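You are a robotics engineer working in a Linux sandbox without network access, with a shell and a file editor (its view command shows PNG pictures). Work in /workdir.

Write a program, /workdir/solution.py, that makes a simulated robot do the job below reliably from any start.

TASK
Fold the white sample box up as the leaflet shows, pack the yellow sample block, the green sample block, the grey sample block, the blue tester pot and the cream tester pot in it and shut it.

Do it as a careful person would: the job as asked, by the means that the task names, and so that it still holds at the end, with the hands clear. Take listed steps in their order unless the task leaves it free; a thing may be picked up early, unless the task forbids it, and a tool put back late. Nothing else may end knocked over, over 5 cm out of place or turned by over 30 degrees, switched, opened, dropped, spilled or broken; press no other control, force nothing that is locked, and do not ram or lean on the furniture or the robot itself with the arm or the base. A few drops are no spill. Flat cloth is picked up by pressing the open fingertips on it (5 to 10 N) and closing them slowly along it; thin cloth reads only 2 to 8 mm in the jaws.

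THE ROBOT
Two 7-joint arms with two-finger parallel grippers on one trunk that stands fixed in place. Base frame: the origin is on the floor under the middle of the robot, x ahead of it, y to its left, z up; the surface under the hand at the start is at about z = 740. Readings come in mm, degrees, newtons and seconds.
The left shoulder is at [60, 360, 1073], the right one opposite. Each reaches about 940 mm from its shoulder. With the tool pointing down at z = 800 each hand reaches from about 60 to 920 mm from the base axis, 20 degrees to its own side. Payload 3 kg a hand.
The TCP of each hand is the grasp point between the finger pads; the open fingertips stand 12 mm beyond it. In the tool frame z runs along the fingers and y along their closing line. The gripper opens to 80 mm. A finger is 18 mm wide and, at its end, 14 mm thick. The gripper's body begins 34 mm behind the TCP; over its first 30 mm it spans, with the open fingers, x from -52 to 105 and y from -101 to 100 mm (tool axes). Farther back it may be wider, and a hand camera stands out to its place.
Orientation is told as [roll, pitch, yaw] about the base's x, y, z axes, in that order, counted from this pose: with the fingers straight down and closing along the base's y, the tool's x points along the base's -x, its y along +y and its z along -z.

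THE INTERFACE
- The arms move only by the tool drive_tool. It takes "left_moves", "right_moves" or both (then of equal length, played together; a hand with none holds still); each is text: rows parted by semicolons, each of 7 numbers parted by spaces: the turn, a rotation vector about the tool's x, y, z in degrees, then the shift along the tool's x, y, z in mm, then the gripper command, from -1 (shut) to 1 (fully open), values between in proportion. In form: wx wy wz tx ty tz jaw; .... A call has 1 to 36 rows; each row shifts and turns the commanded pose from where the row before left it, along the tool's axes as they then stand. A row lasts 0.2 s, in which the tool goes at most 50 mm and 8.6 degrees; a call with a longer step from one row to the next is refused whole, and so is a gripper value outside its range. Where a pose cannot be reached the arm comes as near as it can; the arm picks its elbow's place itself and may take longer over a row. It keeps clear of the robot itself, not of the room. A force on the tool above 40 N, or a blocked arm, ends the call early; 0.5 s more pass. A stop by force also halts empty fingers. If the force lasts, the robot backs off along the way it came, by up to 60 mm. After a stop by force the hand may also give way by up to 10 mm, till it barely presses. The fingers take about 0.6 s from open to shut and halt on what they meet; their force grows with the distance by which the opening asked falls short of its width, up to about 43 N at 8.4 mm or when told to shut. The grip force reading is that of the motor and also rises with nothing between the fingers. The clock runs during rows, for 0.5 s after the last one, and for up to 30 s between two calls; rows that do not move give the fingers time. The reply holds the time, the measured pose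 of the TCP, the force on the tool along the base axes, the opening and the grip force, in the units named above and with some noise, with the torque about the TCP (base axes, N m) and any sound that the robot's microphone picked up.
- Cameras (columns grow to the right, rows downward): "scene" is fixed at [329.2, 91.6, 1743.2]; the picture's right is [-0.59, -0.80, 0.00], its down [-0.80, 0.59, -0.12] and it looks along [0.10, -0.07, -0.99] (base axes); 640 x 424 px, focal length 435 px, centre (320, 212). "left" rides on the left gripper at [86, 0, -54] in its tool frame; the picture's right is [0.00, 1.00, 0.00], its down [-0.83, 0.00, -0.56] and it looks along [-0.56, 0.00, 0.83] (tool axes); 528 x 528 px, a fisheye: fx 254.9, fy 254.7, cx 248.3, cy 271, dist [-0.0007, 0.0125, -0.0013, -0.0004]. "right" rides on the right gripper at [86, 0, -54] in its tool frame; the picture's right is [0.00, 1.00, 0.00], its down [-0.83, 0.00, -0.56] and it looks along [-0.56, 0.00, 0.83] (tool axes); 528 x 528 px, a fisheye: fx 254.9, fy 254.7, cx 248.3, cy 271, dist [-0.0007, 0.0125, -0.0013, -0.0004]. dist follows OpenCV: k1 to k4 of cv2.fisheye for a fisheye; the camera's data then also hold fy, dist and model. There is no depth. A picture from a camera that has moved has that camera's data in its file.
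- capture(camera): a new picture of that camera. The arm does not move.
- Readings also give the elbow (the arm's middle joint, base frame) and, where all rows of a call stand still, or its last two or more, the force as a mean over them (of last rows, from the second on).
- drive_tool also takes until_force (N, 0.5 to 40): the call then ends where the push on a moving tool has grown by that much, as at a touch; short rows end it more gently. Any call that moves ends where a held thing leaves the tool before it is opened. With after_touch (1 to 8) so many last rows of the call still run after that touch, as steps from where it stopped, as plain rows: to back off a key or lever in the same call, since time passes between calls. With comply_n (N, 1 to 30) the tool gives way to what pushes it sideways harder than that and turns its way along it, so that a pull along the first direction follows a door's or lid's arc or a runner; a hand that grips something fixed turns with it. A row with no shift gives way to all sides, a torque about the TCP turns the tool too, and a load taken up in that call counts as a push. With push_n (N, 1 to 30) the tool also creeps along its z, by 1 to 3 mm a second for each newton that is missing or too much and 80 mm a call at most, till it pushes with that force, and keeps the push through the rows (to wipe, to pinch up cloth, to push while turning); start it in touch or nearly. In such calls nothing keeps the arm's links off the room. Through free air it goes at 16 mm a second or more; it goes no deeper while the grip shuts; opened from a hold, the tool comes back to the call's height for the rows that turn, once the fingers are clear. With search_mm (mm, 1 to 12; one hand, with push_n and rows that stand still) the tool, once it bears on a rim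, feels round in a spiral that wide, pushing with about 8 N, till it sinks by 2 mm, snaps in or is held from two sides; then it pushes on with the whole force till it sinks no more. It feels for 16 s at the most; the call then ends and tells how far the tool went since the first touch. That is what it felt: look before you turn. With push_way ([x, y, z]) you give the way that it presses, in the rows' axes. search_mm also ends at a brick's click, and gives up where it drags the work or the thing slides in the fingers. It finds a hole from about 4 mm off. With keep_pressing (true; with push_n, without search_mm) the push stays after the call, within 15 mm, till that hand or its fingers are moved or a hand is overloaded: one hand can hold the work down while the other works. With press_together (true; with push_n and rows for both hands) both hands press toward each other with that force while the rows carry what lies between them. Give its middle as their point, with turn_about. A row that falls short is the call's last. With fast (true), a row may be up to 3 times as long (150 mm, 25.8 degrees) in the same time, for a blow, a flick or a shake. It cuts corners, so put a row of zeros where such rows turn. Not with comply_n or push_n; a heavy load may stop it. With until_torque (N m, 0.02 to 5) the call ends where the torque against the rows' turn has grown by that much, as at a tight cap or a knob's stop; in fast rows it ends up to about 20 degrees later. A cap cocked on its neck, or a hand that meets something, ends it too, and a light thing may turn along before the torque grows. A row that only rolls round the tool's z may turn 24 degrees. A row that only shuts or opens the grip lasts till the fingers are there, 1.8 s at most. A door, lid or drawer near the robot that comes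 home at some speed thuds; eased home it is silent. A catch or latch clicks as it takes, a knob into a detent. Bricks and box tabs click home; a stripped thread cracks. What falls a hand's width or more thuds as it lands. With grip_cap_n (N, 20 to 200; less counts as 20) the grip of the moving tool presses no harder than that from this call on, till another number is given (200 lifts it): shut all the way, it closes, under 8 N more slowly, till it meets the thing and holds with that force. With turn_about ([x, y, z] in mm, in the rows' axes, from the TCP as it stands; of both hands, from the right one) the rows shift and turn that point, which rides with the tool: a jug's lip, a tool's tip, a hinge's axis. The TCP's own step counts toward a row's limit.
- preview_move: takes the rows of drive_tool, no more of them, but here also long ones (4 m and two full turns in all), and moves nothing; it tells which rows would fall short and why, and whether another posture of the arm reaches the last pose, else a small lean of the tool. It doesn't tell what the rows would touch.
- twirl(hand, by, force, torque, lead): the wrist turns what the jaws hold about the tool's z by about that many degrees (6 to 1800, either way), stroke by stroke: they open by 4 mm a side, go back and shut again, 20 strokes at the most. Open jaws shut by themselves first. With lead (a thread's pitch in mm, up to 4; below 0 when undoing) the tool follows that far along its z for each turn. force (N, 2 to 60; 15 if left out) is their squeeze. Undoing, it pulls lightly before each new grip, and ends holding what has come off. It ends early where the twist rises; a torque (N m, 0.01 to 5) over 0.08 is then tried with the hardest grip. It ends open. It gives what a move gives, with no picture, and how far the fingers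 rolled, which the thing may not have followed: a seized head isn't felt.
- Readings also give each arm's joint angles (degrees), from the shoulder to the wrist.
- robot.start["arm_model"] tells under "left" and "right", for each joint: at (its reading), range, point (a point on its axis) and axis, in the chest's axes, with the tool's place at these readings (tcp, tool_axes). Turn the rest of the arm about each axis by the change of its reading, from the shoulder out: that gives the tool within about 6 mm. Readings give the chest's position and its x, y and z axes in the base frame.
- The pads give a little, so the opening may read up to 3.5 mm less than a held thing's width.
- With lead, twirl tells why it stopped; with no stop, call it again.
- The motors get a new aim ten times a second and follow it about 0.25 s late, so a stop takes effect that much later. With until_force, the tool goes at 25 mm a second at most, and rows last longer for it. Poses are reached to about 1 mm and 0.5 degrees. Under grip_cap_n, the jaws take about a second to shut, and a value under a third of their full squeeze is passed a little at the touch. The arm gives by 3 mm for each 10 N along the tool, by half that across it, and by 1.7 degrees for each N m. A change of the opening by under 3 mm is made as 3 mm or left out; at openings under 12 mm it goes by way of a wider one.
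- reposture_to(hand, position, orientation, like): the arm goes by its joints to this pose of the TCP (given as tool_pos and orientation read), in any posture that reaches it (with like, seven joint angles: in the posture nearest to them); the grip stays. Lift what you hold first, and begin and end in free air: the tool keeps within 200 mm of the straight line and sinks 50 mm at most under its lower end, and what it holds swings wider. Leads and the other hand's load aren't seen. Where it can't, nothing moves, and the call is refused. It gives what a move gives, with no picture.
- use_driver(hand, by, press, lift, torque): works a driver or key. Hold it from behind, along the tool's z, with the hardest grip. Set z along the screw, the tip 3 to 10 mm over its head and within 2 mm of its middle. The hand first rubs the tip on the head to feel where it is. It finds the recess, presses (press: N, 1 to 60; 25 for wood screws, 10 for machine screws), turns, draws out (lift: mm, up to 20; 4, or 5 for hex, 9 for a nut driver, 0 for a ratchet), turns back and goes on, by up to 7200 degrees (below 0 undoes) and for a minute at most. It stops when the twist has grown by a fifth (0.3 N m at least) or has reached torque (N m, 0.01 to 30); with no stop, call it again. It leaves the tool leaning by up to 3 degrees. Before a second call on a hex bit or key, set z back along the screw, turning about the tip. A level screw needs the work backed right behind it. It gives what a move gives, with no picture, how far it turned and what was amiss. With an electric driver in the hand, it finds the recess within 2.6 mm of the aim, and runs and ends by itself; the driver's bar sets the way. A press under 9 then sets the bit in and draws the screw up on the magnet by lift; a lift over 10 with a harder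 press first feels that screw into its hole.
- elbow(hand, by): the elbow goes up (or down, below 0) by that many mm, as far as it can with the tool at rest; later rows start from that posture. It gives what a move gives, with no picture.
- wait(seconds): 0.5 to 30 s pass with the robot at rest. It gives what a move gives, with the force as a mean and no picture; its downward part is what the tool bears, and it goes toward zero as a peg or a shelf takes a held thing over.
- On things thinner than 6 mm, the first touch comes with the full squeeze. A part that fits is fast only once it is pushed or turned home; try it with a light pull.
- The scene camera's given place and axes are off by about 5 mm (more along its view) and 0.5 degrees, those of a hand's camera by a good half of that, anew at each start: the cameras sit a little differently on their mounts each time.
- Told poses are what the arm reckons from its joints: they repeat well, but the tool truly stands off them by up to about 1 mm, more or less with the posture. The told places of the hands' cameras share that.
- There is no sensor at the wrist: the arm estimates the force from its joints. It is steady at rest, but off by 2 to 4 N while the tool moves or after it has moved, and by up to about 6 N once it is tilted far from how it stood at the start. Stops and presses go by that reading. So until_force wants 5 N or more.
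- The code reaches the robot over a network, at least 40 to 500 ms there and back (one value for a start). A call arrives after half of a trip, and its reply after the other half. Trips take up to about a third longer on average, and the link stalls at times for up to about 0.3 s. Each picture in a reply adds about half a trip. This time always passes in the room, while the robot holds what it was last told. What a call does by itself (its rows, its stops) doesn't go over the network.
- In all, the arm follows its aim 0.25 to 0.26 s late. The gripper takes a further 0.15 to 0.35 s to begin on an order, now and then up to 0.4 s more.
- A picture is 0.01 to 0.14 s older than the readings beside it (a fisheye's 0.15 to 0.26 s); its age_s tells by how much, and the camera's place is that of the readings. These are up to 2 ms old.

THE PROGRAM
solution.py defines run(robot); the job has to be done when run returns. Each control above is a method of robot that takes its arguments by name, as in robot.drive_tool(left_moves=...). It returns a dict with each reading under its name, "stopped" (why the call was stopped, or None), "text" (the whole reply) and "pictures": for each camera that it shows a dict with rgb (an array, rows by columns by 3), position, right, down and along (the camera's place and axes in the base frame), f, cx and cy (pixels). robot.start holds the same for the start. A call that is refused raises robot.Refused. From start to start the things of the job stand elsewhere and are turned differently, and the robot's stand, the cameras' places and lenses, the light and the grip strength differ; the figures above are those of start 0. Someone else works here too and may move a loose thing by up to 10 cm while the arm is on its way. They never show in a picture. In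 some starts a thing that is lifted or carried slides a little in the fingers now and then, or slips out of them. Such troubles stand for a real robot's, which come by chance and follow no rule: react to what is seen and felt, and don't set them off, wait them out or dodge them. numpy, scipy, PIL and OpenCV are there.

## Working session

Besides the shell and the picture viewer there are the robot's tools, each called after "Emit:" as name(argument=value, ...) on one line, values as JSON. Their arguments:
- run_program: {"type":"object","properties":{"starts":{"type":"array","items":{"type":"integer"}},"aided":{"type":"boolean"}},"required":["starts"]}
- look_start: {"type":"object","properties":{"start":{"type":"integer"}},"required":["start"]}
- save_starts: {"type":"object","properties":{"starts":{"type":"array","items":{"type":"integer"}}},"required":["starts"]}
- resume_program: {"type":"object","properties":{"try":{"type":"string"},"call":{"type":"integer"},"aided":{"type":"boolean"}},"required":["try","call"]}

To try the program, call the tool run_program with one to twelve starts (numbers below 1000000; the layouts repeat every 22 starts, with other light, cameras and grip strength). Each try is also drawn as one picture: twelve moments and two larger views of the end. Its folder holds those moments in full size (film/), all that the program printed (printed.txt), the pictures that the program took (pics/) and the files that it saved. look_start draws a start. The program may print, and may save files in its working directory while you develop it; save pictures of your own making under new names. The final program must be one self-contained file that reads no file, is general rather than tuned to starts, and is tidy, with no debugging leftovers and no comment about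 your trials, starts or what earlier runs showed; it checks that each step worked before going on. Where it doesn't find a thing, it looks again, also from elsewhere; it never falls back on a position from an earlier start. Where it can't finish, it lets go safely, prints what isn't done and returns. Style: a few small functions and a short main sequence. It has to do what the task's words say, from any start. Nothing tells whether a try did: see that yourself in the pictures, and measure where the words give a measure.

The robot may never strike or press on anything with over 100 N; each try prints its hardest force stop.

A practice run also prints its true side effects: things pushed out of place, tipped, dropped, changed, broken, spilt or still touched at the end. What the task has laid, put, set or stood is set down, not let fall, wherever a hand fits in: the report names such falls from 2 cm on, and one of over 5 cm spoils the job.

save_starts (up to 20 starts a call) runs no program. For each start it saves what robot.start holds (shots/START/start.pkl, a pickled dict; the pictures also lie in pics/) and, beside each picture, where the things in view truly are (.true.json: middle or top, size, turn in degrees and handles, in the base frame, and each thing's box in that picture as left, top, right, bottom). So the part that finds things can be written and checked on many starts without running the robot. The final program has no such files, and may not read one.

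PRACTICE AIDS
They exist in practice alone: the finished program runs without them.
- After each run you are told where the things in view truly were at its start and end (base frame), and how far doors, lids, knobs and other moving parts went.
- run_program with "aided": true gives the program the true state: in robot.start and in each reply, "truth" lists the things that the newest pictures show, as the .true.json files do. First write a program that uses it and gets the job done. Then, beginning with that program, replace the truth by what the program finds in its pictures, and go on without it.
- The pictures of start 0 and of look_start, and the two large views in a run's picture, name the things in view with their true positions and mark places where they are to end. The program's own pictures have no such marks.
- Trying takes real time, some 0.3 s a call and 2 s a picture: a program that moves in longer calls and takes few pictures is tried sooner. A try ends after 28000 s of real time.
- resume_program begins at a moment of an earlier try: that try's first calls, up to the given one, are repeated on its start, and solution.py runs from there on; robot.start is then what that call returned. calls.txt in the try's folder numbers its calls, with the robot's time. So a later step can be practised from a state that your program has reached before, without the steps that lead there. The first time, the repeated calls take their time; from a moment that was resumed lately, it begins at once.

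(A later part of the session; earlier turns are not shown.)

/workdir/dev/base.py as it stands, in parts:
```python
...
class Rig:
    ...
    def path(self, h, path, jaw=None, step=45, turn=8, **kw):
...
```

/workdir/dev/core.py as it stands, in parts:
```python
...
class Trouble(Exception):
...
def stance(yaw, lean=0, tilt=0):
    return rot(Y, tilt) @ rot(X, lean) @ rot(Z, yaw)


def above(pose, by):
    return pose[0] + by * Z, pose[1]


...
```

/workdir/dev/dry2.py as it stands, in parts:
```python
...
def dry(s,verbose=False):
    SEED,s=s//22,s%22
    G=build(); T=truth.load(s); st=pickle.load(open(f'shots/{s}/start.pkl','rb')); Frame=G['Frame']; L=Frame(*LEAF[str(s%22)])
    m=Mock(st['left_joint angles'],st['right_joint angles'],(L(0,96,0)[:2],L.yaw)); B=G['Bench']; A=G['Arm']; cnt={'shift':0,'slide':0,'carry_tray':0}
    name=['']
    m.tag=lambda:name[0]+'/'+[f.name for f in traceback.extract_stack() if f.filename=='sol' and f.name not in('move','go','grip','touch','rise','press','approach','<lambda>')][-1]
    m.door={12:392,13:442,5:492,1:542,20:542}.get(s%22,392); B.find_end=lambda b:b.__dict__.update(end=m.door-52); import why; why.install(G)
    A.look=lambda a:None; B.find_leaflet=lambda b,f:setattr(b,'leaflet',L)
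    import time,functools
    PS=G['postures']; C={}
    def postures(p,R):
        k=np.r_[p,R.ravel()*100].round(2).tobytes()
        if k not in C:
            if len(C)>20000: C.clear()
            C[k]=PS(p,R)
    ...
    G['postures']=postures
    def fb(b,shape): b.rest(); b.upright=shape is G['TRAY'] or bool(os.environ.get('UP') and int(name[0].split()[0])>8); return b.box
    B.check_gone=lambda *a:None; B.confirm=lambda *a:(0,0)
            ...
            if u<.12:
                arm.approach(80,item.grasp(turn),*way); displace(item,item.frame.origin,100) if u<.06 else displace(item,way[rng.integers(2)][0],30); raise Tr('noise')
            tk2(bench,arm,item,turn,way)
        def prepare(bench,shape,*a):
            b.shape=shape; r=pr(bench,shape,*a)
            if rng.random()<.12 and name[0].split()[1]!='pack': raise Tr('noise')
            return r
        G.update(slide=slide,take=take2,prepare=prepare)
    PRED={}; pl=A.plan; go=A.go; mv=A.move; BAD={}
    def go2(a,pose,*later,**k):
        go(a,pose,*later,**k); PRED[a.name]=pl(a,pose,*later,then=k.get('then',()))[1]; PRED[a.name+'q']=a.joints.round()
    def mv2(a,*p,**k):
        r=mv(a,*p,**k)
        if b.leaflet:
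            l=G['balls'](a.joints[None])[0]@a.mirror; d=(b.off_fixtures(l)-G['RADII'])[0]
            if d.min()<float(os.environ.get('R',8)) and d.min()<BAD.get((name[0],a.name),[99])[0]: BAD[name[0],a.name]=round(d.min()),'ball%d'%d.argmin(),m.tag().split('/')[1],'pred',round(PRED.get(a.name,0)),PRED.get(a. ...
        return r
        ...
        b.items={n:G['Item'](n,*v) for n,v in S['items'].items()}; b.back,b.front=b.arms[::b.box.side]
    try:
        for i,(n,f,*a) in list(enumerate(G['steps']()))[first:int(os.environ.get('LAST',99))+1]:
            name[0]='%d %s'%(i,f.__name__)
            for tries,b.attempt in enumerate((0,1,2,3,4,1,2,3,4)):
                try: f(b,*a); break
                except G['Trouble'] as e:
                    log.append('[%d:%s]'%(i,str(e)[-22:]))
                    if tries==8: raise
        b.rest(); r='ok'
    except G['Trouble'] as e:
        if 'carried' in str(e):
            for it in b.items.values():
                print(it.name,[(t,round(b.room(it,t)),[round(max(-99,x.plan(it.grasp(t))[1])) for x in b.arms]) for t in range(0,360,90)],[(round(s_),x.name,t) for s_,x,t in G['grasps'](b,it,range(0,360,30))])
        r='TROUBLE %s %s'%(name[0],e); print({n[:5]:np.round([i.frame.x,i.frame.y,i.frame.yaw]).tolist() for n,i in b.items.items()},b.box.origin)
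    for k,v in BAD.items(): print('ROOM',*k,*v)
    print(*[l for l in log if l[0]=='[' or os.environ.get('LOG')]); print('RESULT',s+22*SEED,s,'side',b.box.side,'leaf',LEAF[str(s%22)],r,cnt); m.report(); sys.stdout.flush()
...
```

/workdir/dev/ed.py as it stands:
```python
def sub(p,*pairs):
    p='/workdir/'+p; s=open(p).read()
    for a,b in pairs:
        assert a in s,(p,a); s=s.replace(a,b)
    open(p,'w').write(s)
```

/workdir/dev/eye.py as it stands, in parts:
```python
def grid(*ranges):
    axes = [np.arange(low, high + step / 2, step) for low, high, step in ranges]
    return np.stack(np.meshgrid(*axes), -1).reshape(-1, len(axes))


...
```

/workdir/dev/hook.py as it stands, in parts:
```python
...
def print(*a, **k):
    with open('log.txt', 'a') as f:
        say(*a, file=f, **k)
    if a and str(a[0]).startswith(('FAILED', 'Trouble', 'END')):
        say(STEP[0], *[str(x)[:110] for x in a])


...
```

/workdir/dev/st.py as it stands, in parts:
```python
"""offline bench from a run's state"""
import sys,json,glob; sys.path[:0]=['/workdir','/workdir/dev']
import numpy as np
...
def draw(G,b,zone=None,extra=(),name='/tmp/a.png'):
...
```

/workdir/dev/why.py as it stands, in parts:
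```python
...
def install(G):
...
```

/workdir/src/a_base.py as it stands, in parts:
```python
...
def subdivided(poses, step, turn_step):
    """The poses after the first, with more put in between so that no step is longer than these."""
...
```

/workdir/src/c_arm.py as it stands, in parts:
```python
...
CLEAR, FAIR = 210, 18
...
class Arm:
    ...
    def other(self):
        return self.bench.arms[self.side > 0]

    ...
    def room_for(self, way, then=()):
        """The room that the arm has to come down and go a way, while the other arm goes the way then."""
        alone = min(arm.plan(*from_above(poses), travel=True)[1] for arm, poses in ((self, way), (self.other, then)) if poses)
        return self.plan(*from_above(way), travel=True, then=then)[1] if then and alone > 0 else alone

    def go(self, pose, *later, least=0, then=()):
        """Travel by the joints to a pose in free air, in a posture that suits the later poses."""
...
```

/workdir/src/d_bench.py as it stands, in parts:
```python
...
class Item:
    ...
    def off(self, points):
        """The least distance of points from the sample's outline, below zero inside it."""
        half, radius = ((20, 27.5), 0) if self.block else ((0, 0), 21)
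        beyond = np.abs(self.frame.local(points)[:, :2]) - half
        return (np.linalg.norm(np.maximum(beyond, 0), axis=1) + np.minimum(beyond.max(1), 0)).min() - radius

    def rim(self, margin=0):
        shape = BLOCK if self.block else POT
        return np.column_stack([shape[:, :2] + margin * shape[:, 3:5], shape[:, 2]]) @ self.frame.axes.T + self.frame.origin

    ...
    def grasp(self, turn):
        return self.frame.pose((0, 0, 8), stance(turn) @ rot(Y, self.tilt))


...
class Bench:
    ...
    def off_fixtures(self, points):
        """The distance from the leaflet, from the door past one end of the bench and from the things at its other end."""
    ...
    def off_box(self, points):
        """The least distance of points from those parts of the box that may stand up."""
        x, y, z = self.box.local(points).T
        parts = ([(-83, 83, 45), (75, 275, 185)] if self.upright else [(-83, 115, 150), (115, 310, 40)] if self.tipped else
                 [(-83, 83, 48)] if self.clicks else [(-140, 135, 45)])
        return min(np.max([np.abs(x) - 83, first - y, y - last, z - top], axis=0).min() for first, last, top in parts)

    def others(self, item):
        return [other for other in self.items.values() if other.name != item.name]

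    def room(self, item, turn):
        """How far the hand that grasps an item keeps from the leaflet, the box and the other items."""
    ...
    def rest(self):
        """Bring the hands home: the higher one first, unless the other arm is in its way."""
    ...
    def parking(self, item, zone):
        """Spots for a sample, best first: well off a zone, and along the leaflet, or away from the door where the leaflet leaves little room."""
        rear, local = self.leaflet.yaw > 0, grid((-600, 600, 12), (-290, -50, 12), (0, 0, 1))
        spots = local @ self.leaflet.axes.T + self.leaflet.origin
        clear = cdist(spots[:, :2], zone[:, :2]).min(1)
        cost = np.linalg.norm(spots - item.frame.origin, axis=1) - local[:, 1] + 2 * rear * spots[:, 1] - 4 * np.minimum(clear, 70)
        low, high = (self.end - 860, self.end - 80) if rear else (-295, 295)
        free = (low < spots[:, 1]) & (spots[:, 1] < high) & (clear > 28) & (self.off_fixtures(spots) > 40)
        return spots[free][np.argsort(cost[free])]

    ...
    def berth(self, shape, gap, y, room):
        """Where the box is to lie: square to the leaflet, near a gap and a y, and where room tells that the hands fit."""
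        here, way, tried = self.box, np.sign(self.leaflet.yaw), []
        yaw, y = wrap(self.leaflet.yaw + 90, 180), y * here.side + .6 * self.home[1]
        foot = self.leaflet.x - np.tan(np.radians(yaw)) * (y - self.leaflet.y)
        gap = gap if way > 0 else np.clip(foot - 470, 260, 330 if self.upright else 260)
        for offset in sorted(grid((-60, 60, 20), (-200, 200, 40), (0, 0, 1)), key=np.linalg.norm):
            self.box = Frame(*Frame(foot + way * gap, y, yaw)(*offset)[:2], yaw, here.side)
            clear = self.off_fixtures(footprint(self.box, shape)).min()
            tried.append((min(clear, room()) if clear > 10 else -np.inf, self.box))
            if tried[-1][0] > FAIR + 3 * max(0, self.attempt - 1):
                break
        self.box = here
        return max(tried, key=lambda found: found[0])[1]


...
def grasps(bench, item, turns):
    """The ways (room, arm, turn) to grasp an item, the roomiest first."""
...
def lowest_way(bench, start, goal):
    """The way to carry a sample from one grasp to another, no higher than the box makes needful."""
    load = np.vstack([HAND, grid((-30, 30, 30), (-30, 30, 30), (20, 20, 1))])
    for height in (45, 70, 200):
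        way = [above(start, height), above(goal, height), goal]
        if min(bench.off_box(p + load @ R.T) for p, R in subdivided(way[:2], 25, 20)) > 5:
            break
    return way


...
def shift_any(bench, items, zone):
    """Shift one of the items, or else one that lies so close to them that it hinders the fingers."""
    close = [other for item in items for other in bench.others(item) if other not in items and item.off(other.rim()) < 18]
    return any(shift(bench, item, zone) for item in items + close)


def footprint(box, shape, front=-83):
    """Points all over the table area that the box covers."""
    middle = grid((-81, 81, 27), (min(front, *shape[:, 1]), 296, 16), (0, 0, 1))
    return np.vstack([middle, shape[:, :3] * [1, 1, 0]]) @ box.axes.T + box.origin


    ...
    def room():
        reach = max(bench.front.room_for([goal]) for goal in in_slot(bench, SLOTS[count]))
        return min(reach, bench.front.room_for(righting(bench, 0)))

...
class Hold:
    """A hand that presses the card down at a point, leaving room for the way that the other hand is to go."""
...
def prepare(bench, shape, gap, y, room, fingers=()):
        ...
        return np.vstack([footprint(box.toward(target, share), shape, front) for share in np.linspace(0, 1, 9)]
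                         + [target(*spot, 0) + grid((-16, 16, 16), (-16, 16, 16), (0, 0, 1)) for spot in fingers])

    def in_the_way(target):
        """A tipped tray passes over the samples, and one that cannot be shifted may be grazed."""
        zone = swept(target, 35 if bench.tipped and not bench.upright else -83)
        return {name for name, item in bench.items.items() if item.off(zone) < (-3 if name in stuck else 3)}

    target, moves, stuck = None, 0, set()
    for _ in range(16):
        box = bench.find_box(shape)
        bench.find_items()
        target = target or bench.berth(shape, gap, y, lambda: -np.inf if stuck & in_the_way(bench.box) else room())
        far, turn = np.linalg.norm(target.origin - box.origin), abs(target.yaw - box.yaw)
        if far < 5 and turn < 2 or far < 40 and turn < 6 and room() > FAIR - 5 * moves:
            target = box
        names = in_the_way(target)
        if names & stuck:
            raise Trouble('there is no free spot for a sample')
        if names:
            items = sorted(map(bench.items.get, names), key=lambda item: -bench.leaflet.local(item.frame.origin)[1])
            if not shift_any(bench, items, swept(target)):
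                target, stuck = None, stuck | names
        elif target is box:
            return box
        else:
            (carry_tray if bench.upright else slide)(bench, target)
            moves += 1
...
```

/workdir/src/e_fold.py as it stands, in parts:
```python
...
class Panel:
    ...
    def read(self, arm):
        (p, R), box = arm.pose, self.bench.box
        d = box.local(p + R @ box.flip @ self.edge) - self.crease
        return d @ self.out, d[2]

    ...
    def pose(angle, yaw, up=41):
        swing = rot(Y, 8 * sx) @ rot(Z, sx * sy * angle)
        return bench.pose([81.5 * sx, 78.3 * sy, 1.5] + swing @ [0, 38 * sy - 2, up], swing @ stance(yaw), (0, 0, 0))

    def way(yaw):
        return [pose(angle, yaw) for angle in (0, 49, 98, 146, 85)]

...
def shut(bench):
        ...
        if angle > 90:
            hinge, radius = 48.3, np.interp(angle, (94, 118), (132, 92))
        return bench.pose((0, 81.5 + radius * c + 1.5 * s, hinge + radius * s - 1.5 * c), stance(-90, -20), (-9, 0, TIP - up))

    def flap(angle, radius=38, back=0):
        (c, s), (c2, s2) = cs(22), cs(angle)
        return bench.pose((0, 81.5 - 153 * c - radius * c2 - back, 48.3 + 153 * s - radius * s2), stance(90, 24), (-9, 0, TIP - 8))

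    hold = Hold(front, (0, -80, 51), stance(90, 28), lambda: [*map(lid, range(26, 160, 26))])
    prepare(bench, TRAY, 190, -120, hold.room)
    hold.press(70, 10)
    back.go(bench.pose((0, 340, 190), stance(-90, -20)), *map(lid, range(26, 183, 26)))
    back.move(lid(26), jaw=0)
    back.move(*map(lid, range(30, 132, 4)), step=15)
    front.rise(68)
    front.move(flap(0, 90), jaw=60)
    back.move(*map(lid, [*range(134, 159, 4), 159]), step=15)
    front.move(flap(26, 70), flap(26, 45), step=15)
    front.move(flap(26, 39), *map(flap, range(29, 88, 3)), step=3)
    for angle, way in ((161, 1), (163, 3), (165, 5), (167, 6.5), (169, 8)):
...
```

```bash
cd /workdir; tail -22 /tmp/dry100.txt | cut -c1-200 | grep -v "^\[" | head -14; (LOG=1 LAST=2 V=1 timeout 560 python3 dev/dry2.py 71 > /tmp/v71.txt 2>&1 &  LOG=1 LAST=12 V=1 timeout 560 python3 dev/dry2.py 64 > /tmp/v64.txt 2>&1; wait); grep -v "^      q" /tmp/v71.txt | cut -c1-130 | sed -n '8,34p'; echo; grep -v "^      q" /tmp/v64.txt | cut -c1-260 | awk '/^  8:/{p=1} p' | head -24
```

```text
     q [ 40  17 -21 119  38  41 -90] el [ 208  275 1351] fix@0=-6 Tfix=8
     q [-111  -26  127  117   54   50  -99] el [ 188  212 1334] fix@7=-37 Tfix=-46
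   left [622. 129. 941.] [358, 312, 202, 190, 184, 182, 176, 178] hand [177, 121, 152, 169, 162, 144, 130, 112]
     q [ 40  17 -21 119  38  41 -90] el [ 208  275 1351] fix@0=-6 Tfix=8
     q [-111  -26  127  117   54   50  -99] el [ 188  212 1334] fix@7=-37 Tfix=-46
   left [622. 129. 941.] [358, 312, 202, 190, 184, 182, 176, 178] hand [177, 121, 152, 169, 162, 144, 130, 112]
     q [ 40  17 -21 119  38  41 -90] el [ 208  275 1351] fix@0=-6 Tfix=8
     q [-111  -26  127  117   54   50  -99] el [ 188  212 1334] fix@7=-37 Tfix=-46
   left [622. 129. 941.] [358, 312, 202, 190, 184, 182, 176, 178] hand [177, 121, 152, 169, 162, 144, 130, 112]
     q [ 40  17 -21 119  38  41 -90] el [ 208  275 1351] fix@0=-6 Tfix=8
     q [-111  -26  127  117   54   50  -99] el [ 188  212 1334] fix@7=-37 Tfix=-46
   left [622. 129. 941.] [358, 312, 202, 190, 184, 182, 176, 178] hand [177, 121, 152, 169, 162, 144, 130, 112]
     q [ 40  17 -21 119  38  41 -90] el [ 208  275 1351] fix@0=-6 Tfix=8
     q [-111  -26  127  117   54   50  -99] el [ 188  212 1334] fix@7=-37 Tfix=-46
  2:(213,151)-18/51 1s
   right [680.  76. 950.] [180, 180, 180] hand [178, 92, 178]
     q [ 33  44   2  71   3  63 -65] el [ 293 -206 1242]
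     q [-126  -48  150   70   29   67  -77] el [ 260 -155 1230] lim@1=23
     now [-1. 15. 12. 91. -3. 75. 12.]
     holder [ -4  68  70  68 -58  78 -41]
   left [827. 242. 950.] [180, 174, 164, 196, 182, 186] hand [324, 247, 254, 182, 244, 302]
     q [-11  49  26  70  -7  58 -73] el [ 347  381 1227] fix@0=-10 arm@4=16 hand@3=-7 Tfix=7
     q [ 179  -46 -170   70    8   58  -80] el [ 344  349 1234] fix@5=-9 arm@4=16 hand@3=-7 lim@0=-46 Tfix=-62
  2:(133,22)12/51 9s
  2:(213,151)-18/51 1s
   right [680.  76. 950.] [180, 180, 180] hand [178, 92, 178]
     q [ 33  44   2  71   3  63 -65] el [ 293 -206 1242]
     q [-126  -48  150   70   29   67  -77] el [ 260 -155 1230] lim@1=23
     now [-1. 15. 12. 91. -3. 75. 12.]
     holder [ -4  68  70  68 -58  78 -41]
   left [827. 242. 950.] [180, 174, 164, 196, 182, 186] hand [324, 247, 254, 182, 244, 302]
     q [-11  49  26  70  -7  58 -73] el [ 347  381 1227] fix@0=-10 arm@4=16 hand@3=-7 Tfix=7
     q [ 179  -46 -170   70    8   58  -80] el [ 344  349 1234] fix@5=-9 arm@4=16 hand@3=-7 lim@0=-46 Tfix=-62
  2:(133,22)12/51 9s
  2:(213,151)-18/51 1s
   right [680.  76. 950.] [180, 180, 180] hand [178, 92, 178]
     q [ 33  44   2  71   3  63 -65] el [ 293 -206 1242]
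     q [-126  -48  150   70   29   67  -77] el [ 260 -155 1230] lim@1=23
     now [-1. 15. 12. 91. -3. 75. 12.]
     holder [ -4  68  70  68 -58  78 -41]
   left [827. 242. 950.] [180, 174, 164, 196, 182, 186] hand [324, 247, 254, 182, 244, 302]

  8:(189,-131)19/7 3s
  9:(189,-170)34/1 0s
  10:(254,-169)22/3 1s
  11:(154,-170)23/1 0s
  12:(194,-170)36/1 0s
  12:(194,-170)36/1 0s
  12:(194,-170)36/1 0s
  12:(194,-170)36/1 0s
  12:(194,-170)36/1 0s
  12:(194,-170)36/1 0s
  12:(194,-170)36/1 0s
  12:(194,-170)36/1 0s
  12:(194,-170)36/1 0s
  12:(194,-170)36/1 0s
  12:(194,-170)36/1 0s
  12:(194,-170)36/1 0s
  12:(194,-170)36/1 0s
  12:(194,-170)36/1 0s
  12:(194,-170)36/1 0s
  12:(194,-170)36/1 0s
  12:(194,-170)36/1 0s
  12:(194,-170)36/1 0s
{'yello': [517.0, -254.0, 93.0], 'green': [567.0, 382.0, 167.0], 'grey ': [520.0, -326.0, 273.0], 'blue ': [728.0, 333.0, 78.0], 'cream': [631.0, 352.0, 183.0]} [ 618.39914151 -164.88735704  740.        ]
ROOM 2 fold_side left 3 ball14 take pred 4 [-38, 42, 81, 122, -50, 61, -120] [-21, 56, 55, 119, -69, 46, -111]
```

```bash
cd /workdir; python3 - <<'EOF'
import sys; sys.path.insert(0,'/workdir/dev')
from ed import sub
sub('src/d_bench.py',("""    target, moves, stuck = None, 0, set()
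""","""    def fits():
        return -np.inf if stuck & in_the_way(bench.box) else room()

    target, moves, stuck = None, 0, set()
"""),("lambda: -np.inf if stuck & in_the_way(bench.box) else room())","fits)"),("and room() > FAIR - 5 * moves","and fits() > FAIR - 5 * moves"))
sub('dev/dry2.py',("    PRED={};","""    sh0=G['shift']
    def shift(bench,it,zone,*a):
        r=sh0(bench,it,zone,*a)
        if not r and os.environ.get('V'):
            import st; sp=b.parking(it,np.vstack([zone,*(o.rim(16) for o in b.others(it))])); st.draw(G,b,zone,sp,'/tmp/stuck%d.png'%(s+22*SEED))
            print('  STUCK',it.name[:5],it.frame.numbers.round(),len(sp),[(t,round(b.room(it,t)),[round(max(-99,x.room_for([it.grasp(t)]))) for x in b.arms]) for t in range(0,360,90)])
        return r
    G['shift']=shift
    PRED={};"""),("import why; why.install(G)","os.environ.get('WHY') and __import__('why').install(G)"),
("if tries==8: raise","if tries==int(os.environ.get('TRIES',8)): raise"))
EOF
TRIES=1 LOG=1 LAST=2 V=1 timeout 560 python3 dev/dry2.py 71 2>&1 | grep -v "^      q" | cut -c1-200 | head -30
```

```text
  1:(262,67)20/41 13s
  1 fold_side yello right 90 [587. -56.  72.] -> [ 609. -366.  760.]
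  1:(262,67)20/41 9s
  1 fold_side cream left 90 [621. 236. -11.] -> [577. 211. 760.]
  2:(133,22)12/51 16s
  2 fold_side grey  left 165 [565.  22.  -2.] -> [507. 361. 760.]
  2 fold_side blue  right 15 [565. 137. 172.] -> [ 592. -247.  760.]
  STUCK cream [577. 211.   8.] 203 [(0, 18, [18, -99]), (90, 15, [20, -99]), (180, 17, [29, -99]), (270, 15, [20, -99])]
  2:(213,151)-18/51 1s
  2:(133,22)12/51 10s
  STUCK grey  [508. 359.  98.] 221 [(0, 52, [33, -99]), (90, 48, [-13, -99]), (180, 52, [30, -99]), (270, 48, [30, -99])]
  STUCK cream [577. 211.   8.] 221 [(0, 14, [18, -99]), (90, -18, [20, -99]), (180, 14, [29, -99]), (270, -18, [20, -99])]
  2:(213,151)-18/51 0s
{'yello': [609.0, -366.0, 8.0], 'green': [709.0, -229.0, -80.0], 'grey ': [508.0, 359.0, 98.0], 'blue ': [592.0, -247.0, 173.0], 'cream': [577.0, 211.0, 8.0]} [700.62082121 147.97431432 740.        ]
ROOM 2 fold_side right 8 ball12 take pred 6 [42, 35, 3, 86, -2, 59, -141] [42, 53, 3, 85, -3, 42, -141]
1:(262,67)20/41 [1:noise] 1:(262,67)20/41 2:(133,22)12/51 2:(213,151)-18/51 [2: right arm has no room] 2:(133,22)12/51 2:(213,151)-18/51 [2: right arm has no room]
RESULT 71 5 side 1 leaf [502, 42, 98.0] TROUBLE 2 fold_side the right arm has no room {'shift': 8, 'slide': 5, 'carry_tray': 0}
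   0 get_ready/tour | arm 18 plate/l7@rr411;
```

View /tmp/stuck71.png

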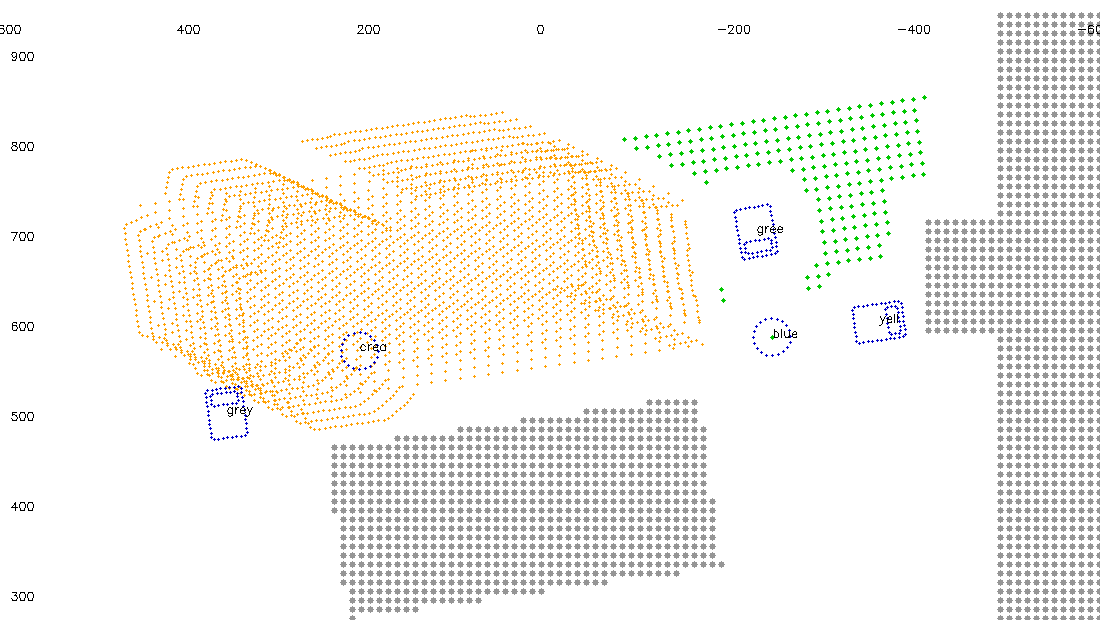

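```bash
cd /workdir; cat > /tmp/e3.py <<'EOF'
import sys; sys.path.insert(0,'/workdir/dev')
from ed import sub
sub('src/d_bench.py',
("""    \"\"\"Shift one of the items, or else one that lies so close to them that it hinders the fingers.\"\"\"
    close = [other for item in items for other in bench.others(item) if other not in items and item.off(other.rim()) < 18]
    return any(shift(bench, item, zone) for item in items + close)
""","""    \"\"\"Shift one of the items, or a neighbour that hinders the fingers; or else bring one within reach of both hands.\"\"\"
    def both_reach(item):
        return len({arm for score, arm, _ in grasps(bench, item, range(0, 360, 90)) if score > 12}) > 1

    close = [other for item in items for other in bench.others(item) if other not in items and item.off(other.rim()) < 18]
    return (any(shift(bench, item, zone) for item in items + close)
            or any(shift(bench, item, footprint(bench.box, bench.shape), both_reach) for item in items if not both_reach(item)))
"""),
("""        rear, local = self.leaflet.yaw > 0, grid((-600, 600, 12), (-290, -50, 12), (0, 0, 1))
""","""        rear = self.leaflet.yaw > 0
        local = grid((-600, 600, 12), (-290, 70 if rear else -50, 12), (0, 0, 1))
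"""),
("- local[:, 1] + 2 * rear","+ np.abs(local[:, 1] + 50) + 2 * rear"),
("""        self.box = here
        return max(tried, key=lambda found: found[0])[1]
""","""        self.box, (best, place) = here, max(tried, key=lambda found: found[0])
        if best < -2 * self.attempt:
            raise Trouble('there is no place where the hands have room')
        return place
"""),
("""        if names & stuck:
            raise Trouble('there is no free spot for a sample')
""",""))
sub('src/e_fold.py',
("""    hold = Hold(front, (0, -80, 51), stance(90, 28), lambda: [*map(lid, range(26, 160, 26))])
""","""    def way():
        return [bench.pose((0, 340, 190), stance(-90, -20)), *map(lid, range(26, 183, 26))]

    hold = Hold(front, (0, -80, 51), stance(90, 28), way)
"""),
("back.go(bench.pose((0, 340, 190), stance(-90, -20)), *map(lid, range(26, 183, 26)))","back.go(*way())"))
sub('dev/dry2.py',("def fb(b,shape): b.rest();","def fb(b,shape): b.rest(); b.shape=shape;"))
EOF
python3 /tmp/e3.py; sed -n '/^def prepare/,$p' src/d_bench.py; (for s in 71 64 100 12; do echo $s; done | OMP_NUM_THREADS=1 LOG=1 xargs -P2 -I{} sh -c 'timeout 560 python3 dev/dry2.py {} > /tmp/dry{}.txt 2>&1'); for s in 71 64 100 12; do grep -B1 ^RESULT /tmp/dry$s.txt | sed -E 's/ [3-6]:[^ ]*//g; s/ 1[4-7]:\([^ ]*//g' | cut -c1-420; done
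```

```text
def prepare(bench, shape, gap, y, room, fingers=()):
    """Look at the bench, clear the samples out of the way and bring the box to its berth, or near it where that will do."""
    def swept(target, front=-83):
        return np.vstack([footprint(box.toward(target, share), shape, front) for share in np.linspace(0, 1, 9)]
                         + [target(*spot, 0) + grid((-16, 16, 16), (-16, 16, 16), (0, 0, 1)) for spot in fingers])

    def in_the_way(target):
        """A tipped tray passes over the samples, and one that cannot be shifted may be grazed."""
        zone = swept(target, 35 if bench.tipped and not bench.upright else -83)
        return {name for name, item in bench.items.items() if item.off(zone) < (-3 if name in stuck else 3)}

    def fits():
        return -np.inf if stuck & in_the_way(bench.box) else room()

    target, moves, stuck = None, 0, set()
    for _ in range(16):
        box = bench.find_box(shape)
        bench.find_items()
        target = target or bench.berth(shape, gap, y, fits)
        far, turn = np.linalg.norm(target.origin - box.origin), abs(target.yaw - box.yaw)
        if far < 5 and turn < 2 or far < 40 and turn < 6 and fits() > FAIR - 5 * moves:
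            target = box
        names = in_the_way(target)
        if names:
            items = sorted(map(bench.items.get, names), key=lambda item: -bench.leaflet.local(item.frame.origin)[1])
            if not shift_any(bench, items, swept(target)):
                target, stuck = None, stuck | names
        elif target is box:
            return box
        else:
            (carry_tray if bench.upright else slide)(bench, target)
            moves += 1
    raise Trouble('the box does not come to lie clear')


1:(262,67)20/41 [1:noise] 1:(262,67)20/41 2:(133,22)12/51 [2:re the hands have room] 2:(133,22)12/51 [2:re the hands have room] 2:(133,22)12/51 [2:re the hands have room] 2:(133,22)12/51 [2:re the hands have room] 2:(133,22)12/51 [2:re the hands have room] 2:(133,22)12/51 [2:re the hands have room] 2:(133,22)12/51 [2:re the hands have room] 2:(133,22)12/51 [2:re the hands have room] 2:(133,22)12/51 [2:re the hands ha
RESULT 71 5 side 1 leaf [502, 42, 98.0] TROUBLE 2 fold_side there is no place where the hands have room {'shift': 14, 'slide': 1, 'carry_tray': 0}
1:(264,-24)30/3 2:(154,-25)23/1 8:(189,-131)19/7 9:(189,-170)34/1 10:(254,-169)22/3 [10:noise] 10:(254,-169)22/3 11:(154,-170)23/1 12:(194,-170)36/1 13:(249,-120)37/1 [14:noise] [17:noise] 18:(189,-120)30/1 [18:noise] 18:(189,-120)30/1
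RESULT 64 20 side 1 leaf [447, 149, 93.0] ok {'shift': 6, 'slide': 8, 'carry_tray': 3}
1:(262,-74)28/11 2:(153,-116)18/1 8:(187,-261)35/1 9:(187,-261)25/1 10:(252,-298)20/9 11:(133,-343)24/24 12:(192,-261)29/1 13:(247,-211)45/1 [13:noise] 13:(247,-211)45/1 [15:noise] [15: be carried to the box] [16:noise] 18:(167,-214)20/2
RESULT 100 12 side 1 leaf [447, -2, 98.0] ok {'shift': 12, 'slide': 8, 'carry_tray': 3}
1:(262,-73)28/11 2:(153,-116)18/1 8:(188,-261)39/1 9:(188,-261)27/1 10:(252,-337)28/25 11:(133,-343)25/24 12:(193,-261)38/1 13:(247,-211)57/1 13:(247,-211)57/1 18:(148,-216)24/5
RESULT 12 12 side 1 leaf [447, -2, 98.0] ok {'shift': 9, 'slide': 8, 'carry_tray': 3}
```

```bash
cd /workdir; TRIES=0 LOG=1 LAST=2 V=1 timeout 560 python3 - <<'EOF' 2>&1 | grep -v "^      q" | cut -c1-200 | head -20
import sys; sys.argv=['x','71']
s=open('dev/dry2.py').read().replace("tries==int(os.environ.get('TRIES',8))","b.attempt==0 and i==2")
exec(s)
EOF
```

```text
  1:(262,67)20/41 8s
  1 fold_side yello right 90 [587. -56.  72.] -> [ 609. -366.  760.]
  1:(262,67)20/41 7s
  1 fold_side cream left 90 [621. 236. -11.] -> [577. 211. 760.]
  2:(133,22)12/51 10s
  2 fold_side grey  left 165 [565.  22.  -2.] -> [500. 346. 760.]
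  2 fold_side blue  right 15 [565. 137. 172.] -> [ 592. -247.  760.]
  STUCK cream [577. 211.   8.] 331 [(0, 18, [18, -99]), (90, 15, [20, -99]), (180, 17, [29, -99]), (270, 15, [20, -99])]
{'yello': [609.0, -366.0, 8.0], 'green': [709.0, -229.0, -80.0], 'grey ': [497.0, 346.0, 8.0], 'blue ': [592.0, -247.0, 173.0], 'cream': [577.0, 211.0, 8.0]} [754.83959066  68.49259517 740.        ]
ROOM 2 fold_side right 8 ball12 take pred 6 [42, 35, 3, 86, -2, 59, -141] [42, 53, 3, 85, -3, 42, -141]
1:(262,67)20/41 [1:noise] 1:(262,67)20/41 2:(133,22)12/51 [2:re the hands have room]
RESULT 71 5 side 1 leaf [502, 42, 98.0] TROUBLE 2 fold_side there is no place where the hands have room {'shift': 6, 'slide': 1, 'carry_tray': 0}
   0 get_ready/tour | arm 18 plate/l7@rr411;
```

View /tmp/stuck71.png

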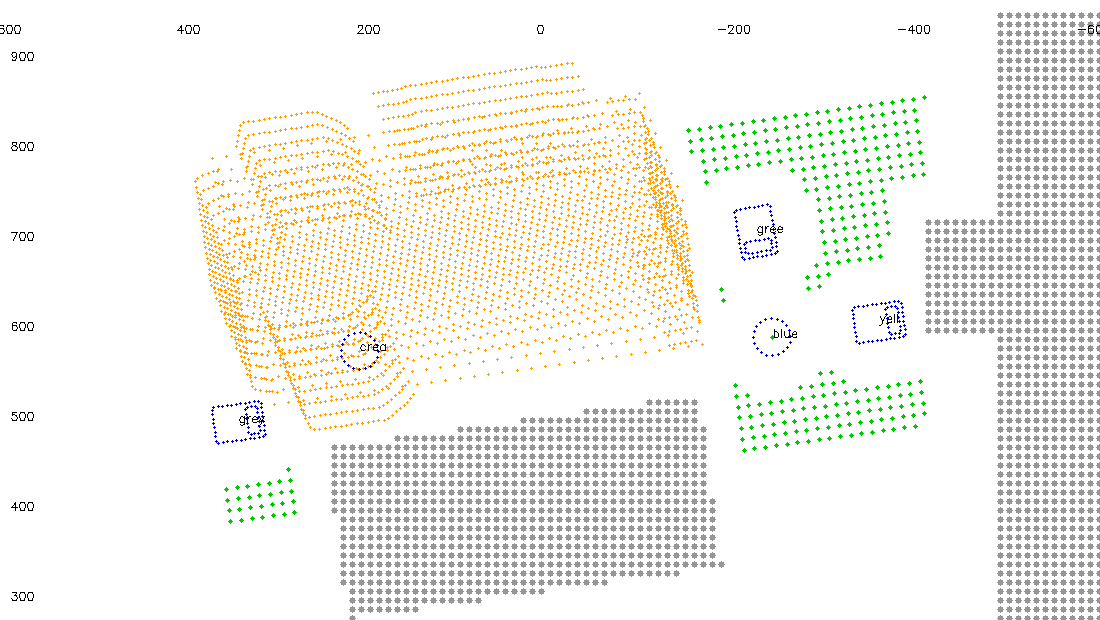

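```bash
cd /workdir; cat > /tmp/e4.py <<'EOF'
import sys; sys.path.insert(0,'/workdir/dev')
from ed import sub
sub('src/d_bench.py',
("""        return len({arm for score, arm, _ in grasps(bench, item, range(0, 360, 90)) if score > 12}) > 1
""","""        poses = [item.grasp(turn) for turn in range(0, 360, 90) if bench.room(item, turn) > 10]
        return all(any(arm.room_for([pose]) > 12 for pose in poses) for arm in bench.arms)
"""),
("no higher than the box makes needful","no higher than the box and the leaflet make needful"),
("""    for height in (45, 70, 200):
        way = [above(start, height), above(goal, height), goal]
        if min(bench.off_box(p + load @ R.T) for p, R in subdivided(way[:2], 25, 20)) > 5:
""","""    for height in (45, 70, 130, 200):
        way = [above(start, height), above(goal, height), goal]
        points = np.vstack([p + load @ R.T for p, R in subdivided(way[:2], 25, 20)])
        if min(bench.off_box(points), bench.off_fixtures(points).min() - 5) > 5:
"""))
EOF
python3 /tmp/e4.py; LOG=1 LAST=2 V=1 timeout 560 python3 dev/dry2.py 71 2>&1 | grep -v "^      q" | cut -c1-200 | sed -n 5,16p; nohup ./dn 2 9 12 5 20 1 13 > /dev/null 2>&1 &
```

```text
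  2:(133,22)12/51 11s
  2 fold_side grey  left 165 [565.  22.  -2.] -> [500. 346. 760.]
  2 fold_side blue  right 15 [565. 137. 172.] -> [ 592. -247.  760.]
  STUCK cream [577. 211.   8.] 331 [(0, 18, [18, -99]), (90, 15, [20, -99]), (180, 17, [29, -99]), (270, 15, [20, -99])]
  2 fold_side cream left 195 [577. 211.   8.] -> [ 626. -145.  760.]
  2:(133,22)12/51 11s
ROOM 2 fold_side right 8 ball12 take pred 6 [42, 35, 3, 86, -2, 59, -141] [42, 53, 3, 85, -3, 42, -141]
1:(262,67)20/41 [1:noise] 1:(262,67)20/41 2:(133,22)12/51 [2:noise] 2:(133,22)12/51
RESULT 71 5 side 1 leaf [502, 42, 98.0] ok {'shift': 8, 'slide': 3, 'carry_tray': 0}
   0 get_ready/tour | arm 18 plate/l7@rr411;
```

```bash
cd /workdir; cp -r src bak/src_ctx14b; while pgrep -f "dn 2 9" > /dev/null; do sleep 5; done; ./ds 2 9 12 5 20 1 13 | grep -v "ok {[^}]*} *$" | cut -c1-200; ./ds 2 9 12 5 20 1 13 | grep -c " ok "
```

```text
Still running in the background as job /tmp/bash_jobs.1000/17b2206a29ad (pid 5178).
```

```bash
cd /workdir; pgrep -fa "dry2|dn 2 9" | cut -c1-120; ./ds 2 9 12 5 20 1 13 2>/dev/null | grep "^[0-9]" | cut -c1-160 | head -3; ls -lt /tmp/dry*.txt | head -3
```

```text
5156 /bin/bash ./dn 2 9 12 5 20 1 13
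5161 xargs -P2 -I{} sh -c timeout 1500 python3 dev/dry2.py {} > /tmp/dry{}.txt 2>&1
5626 sh -c timeout 1500 python3 dev/dry2.py 111 > /tmp/dry111.txt 2>&1
5627 timeout 1500 python3 dev/dry2.py 111
5629 sh -c timeout 1500 python3 dev/dry2.py 123 > /tmp/dry123.txt 2>&1
5630 timeout 1500 python3 dev/dry2.py 123
56 12 ok {shift: 9, slide: 9, c: 3}  
78 12 ok {shift: 10, slide: 8, c: 3}  
100 12 ok {shift: 10, slide: 8, c: 3}  
-rw-r--r-- 1 agent agent    0 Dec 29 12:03 /tmp/dry123.txt
-rw-r--r-- 1 agent agent  428 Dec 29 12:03 /tmp/dry115.txt
-rw-r--r-- 1 agent agent    0 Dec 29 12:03 /tmp/dry111.txt
```

```bash
cd /workdir; for i in $(seq 110); do pgrep -f "dev/dry2" > /dev/null || break; sleep 5; done; pgrep -fc "dev/dry2"; ./ds 2 9 12 5 20 1 13 2>/dev/null | grep "^[0-9]" | grep -v "ok {[^}]*} *$" | cut -c1-200; ./ds 2 9 12 5 20 1 13 2>/dev/null | grep -c " ok "
```

```text
0
93 5 ok {shift: 13, slide: 14, c: 4} [15: be carried to the box]  
203 5 ok {shift: 12, slide: 12, c: 4} [15: be carried to the box]  
218 20 TROUBLE 17 pack the grey sample block cannot be carried to the box {shift: 48, slide: 8, c: 2} [15: be carried to the box] [15: be carried to the box] [16: be carried to the box] [16: be carrie
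45 1 ok {shift: 6, slide: 7, c: 3} [1: right arm has no room]  
155 1 ok {shift: 7, slide: 8, c: 3} [1: right arm has no room]  
199 1 ok {shift: 11, slide: 8, c: 3} [15: be carried to the box] 
39
```

```bash
cd /workdir; grep -v "^\[\|^   \|^ROOM" /tmp/dry218.txt | cut -c1-330 | head -5; TRIES=0 LOG=1 LAST=15 V=1 timeout 560 python3 - <<'EOF' 2>&1 | grep -v "^      q" | cut -c1-200 | grep "grey\|^  1[35]:" | head -20
import sys; sys.argv=['x','218']
s=open('dev/dry2.py').read().replace("tries==int(os.environ.get('TRIES',8))","b.attempt==1 and i==15")
exec(s)
EOF
```

```text
grey sample block [(0, -18, [-99, -18]), (90, -43, [-99, -43]), (180, -46, [-99, -46]), (270, -43, [-99, -43])] []
{'grey ': [509.0, -391.0, 274.0]} [ 713.62899602 -122.11132041  740.        ]
RESULT 218 20 side 1 leaf [447, 149, 93.0] TROUBLE 17 pack the grey sample block cannot be carried to the box {'shift': 48, 'slide': 8, 'carry_tray': 2}
  2 fold_side grey  right 0 [ 532. -107.   28.] -> [ 526. -329.  760.]
  13:(249,-122)47/1 0s
  15:(249,-122)36/1 0s
  15:(249,-122)36/1 0s
  STUCK grey  [ 509. -391.  274.] 1009 [(0, -18, [-99, -18]), (90, -43, [-99, -43]), (180, -46, [-99, -46]), (270, -43, [-99, -43])]
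  STUCK grey  [ 509. -391.  274.] 1009 [(0, -18, [-99, -18]), (90, -43, [-99, -43]), (180, -46, [-99, -46]), (270, -43, [-99, -43])]
  STUCK grey  [ 509. -391.  274.] 1009 [(0, -18, [-99, -18]), (90, -43, [-99, -43]), (180, -46, [-99, -46]), (270, -43, [-99, -43])]
grey sample block [(0, -18, [-99, -18]), (90, -43, [-99, -43]), (180, -46, [-99, -46]), (270, -43, [-99, -43])] []
{'grey ': [509.0, -391.0, 274.0], 'blue ': [502.0, 28.0, 69.0], 'cream': [470.0, 401.0, 273.0]} [ 713.62899602 -122.11132041  740.        ]
RESULT 218 20 side 1 leaf [447, 149, 93.0] TROUBLE 15 pack the grey sample block cannot be carried to the box {'shift': 7, 'slide': 8, 'carry_tray': 2}
```

```bash
cd /workdir; ./mk
```

```text
(no output)
```

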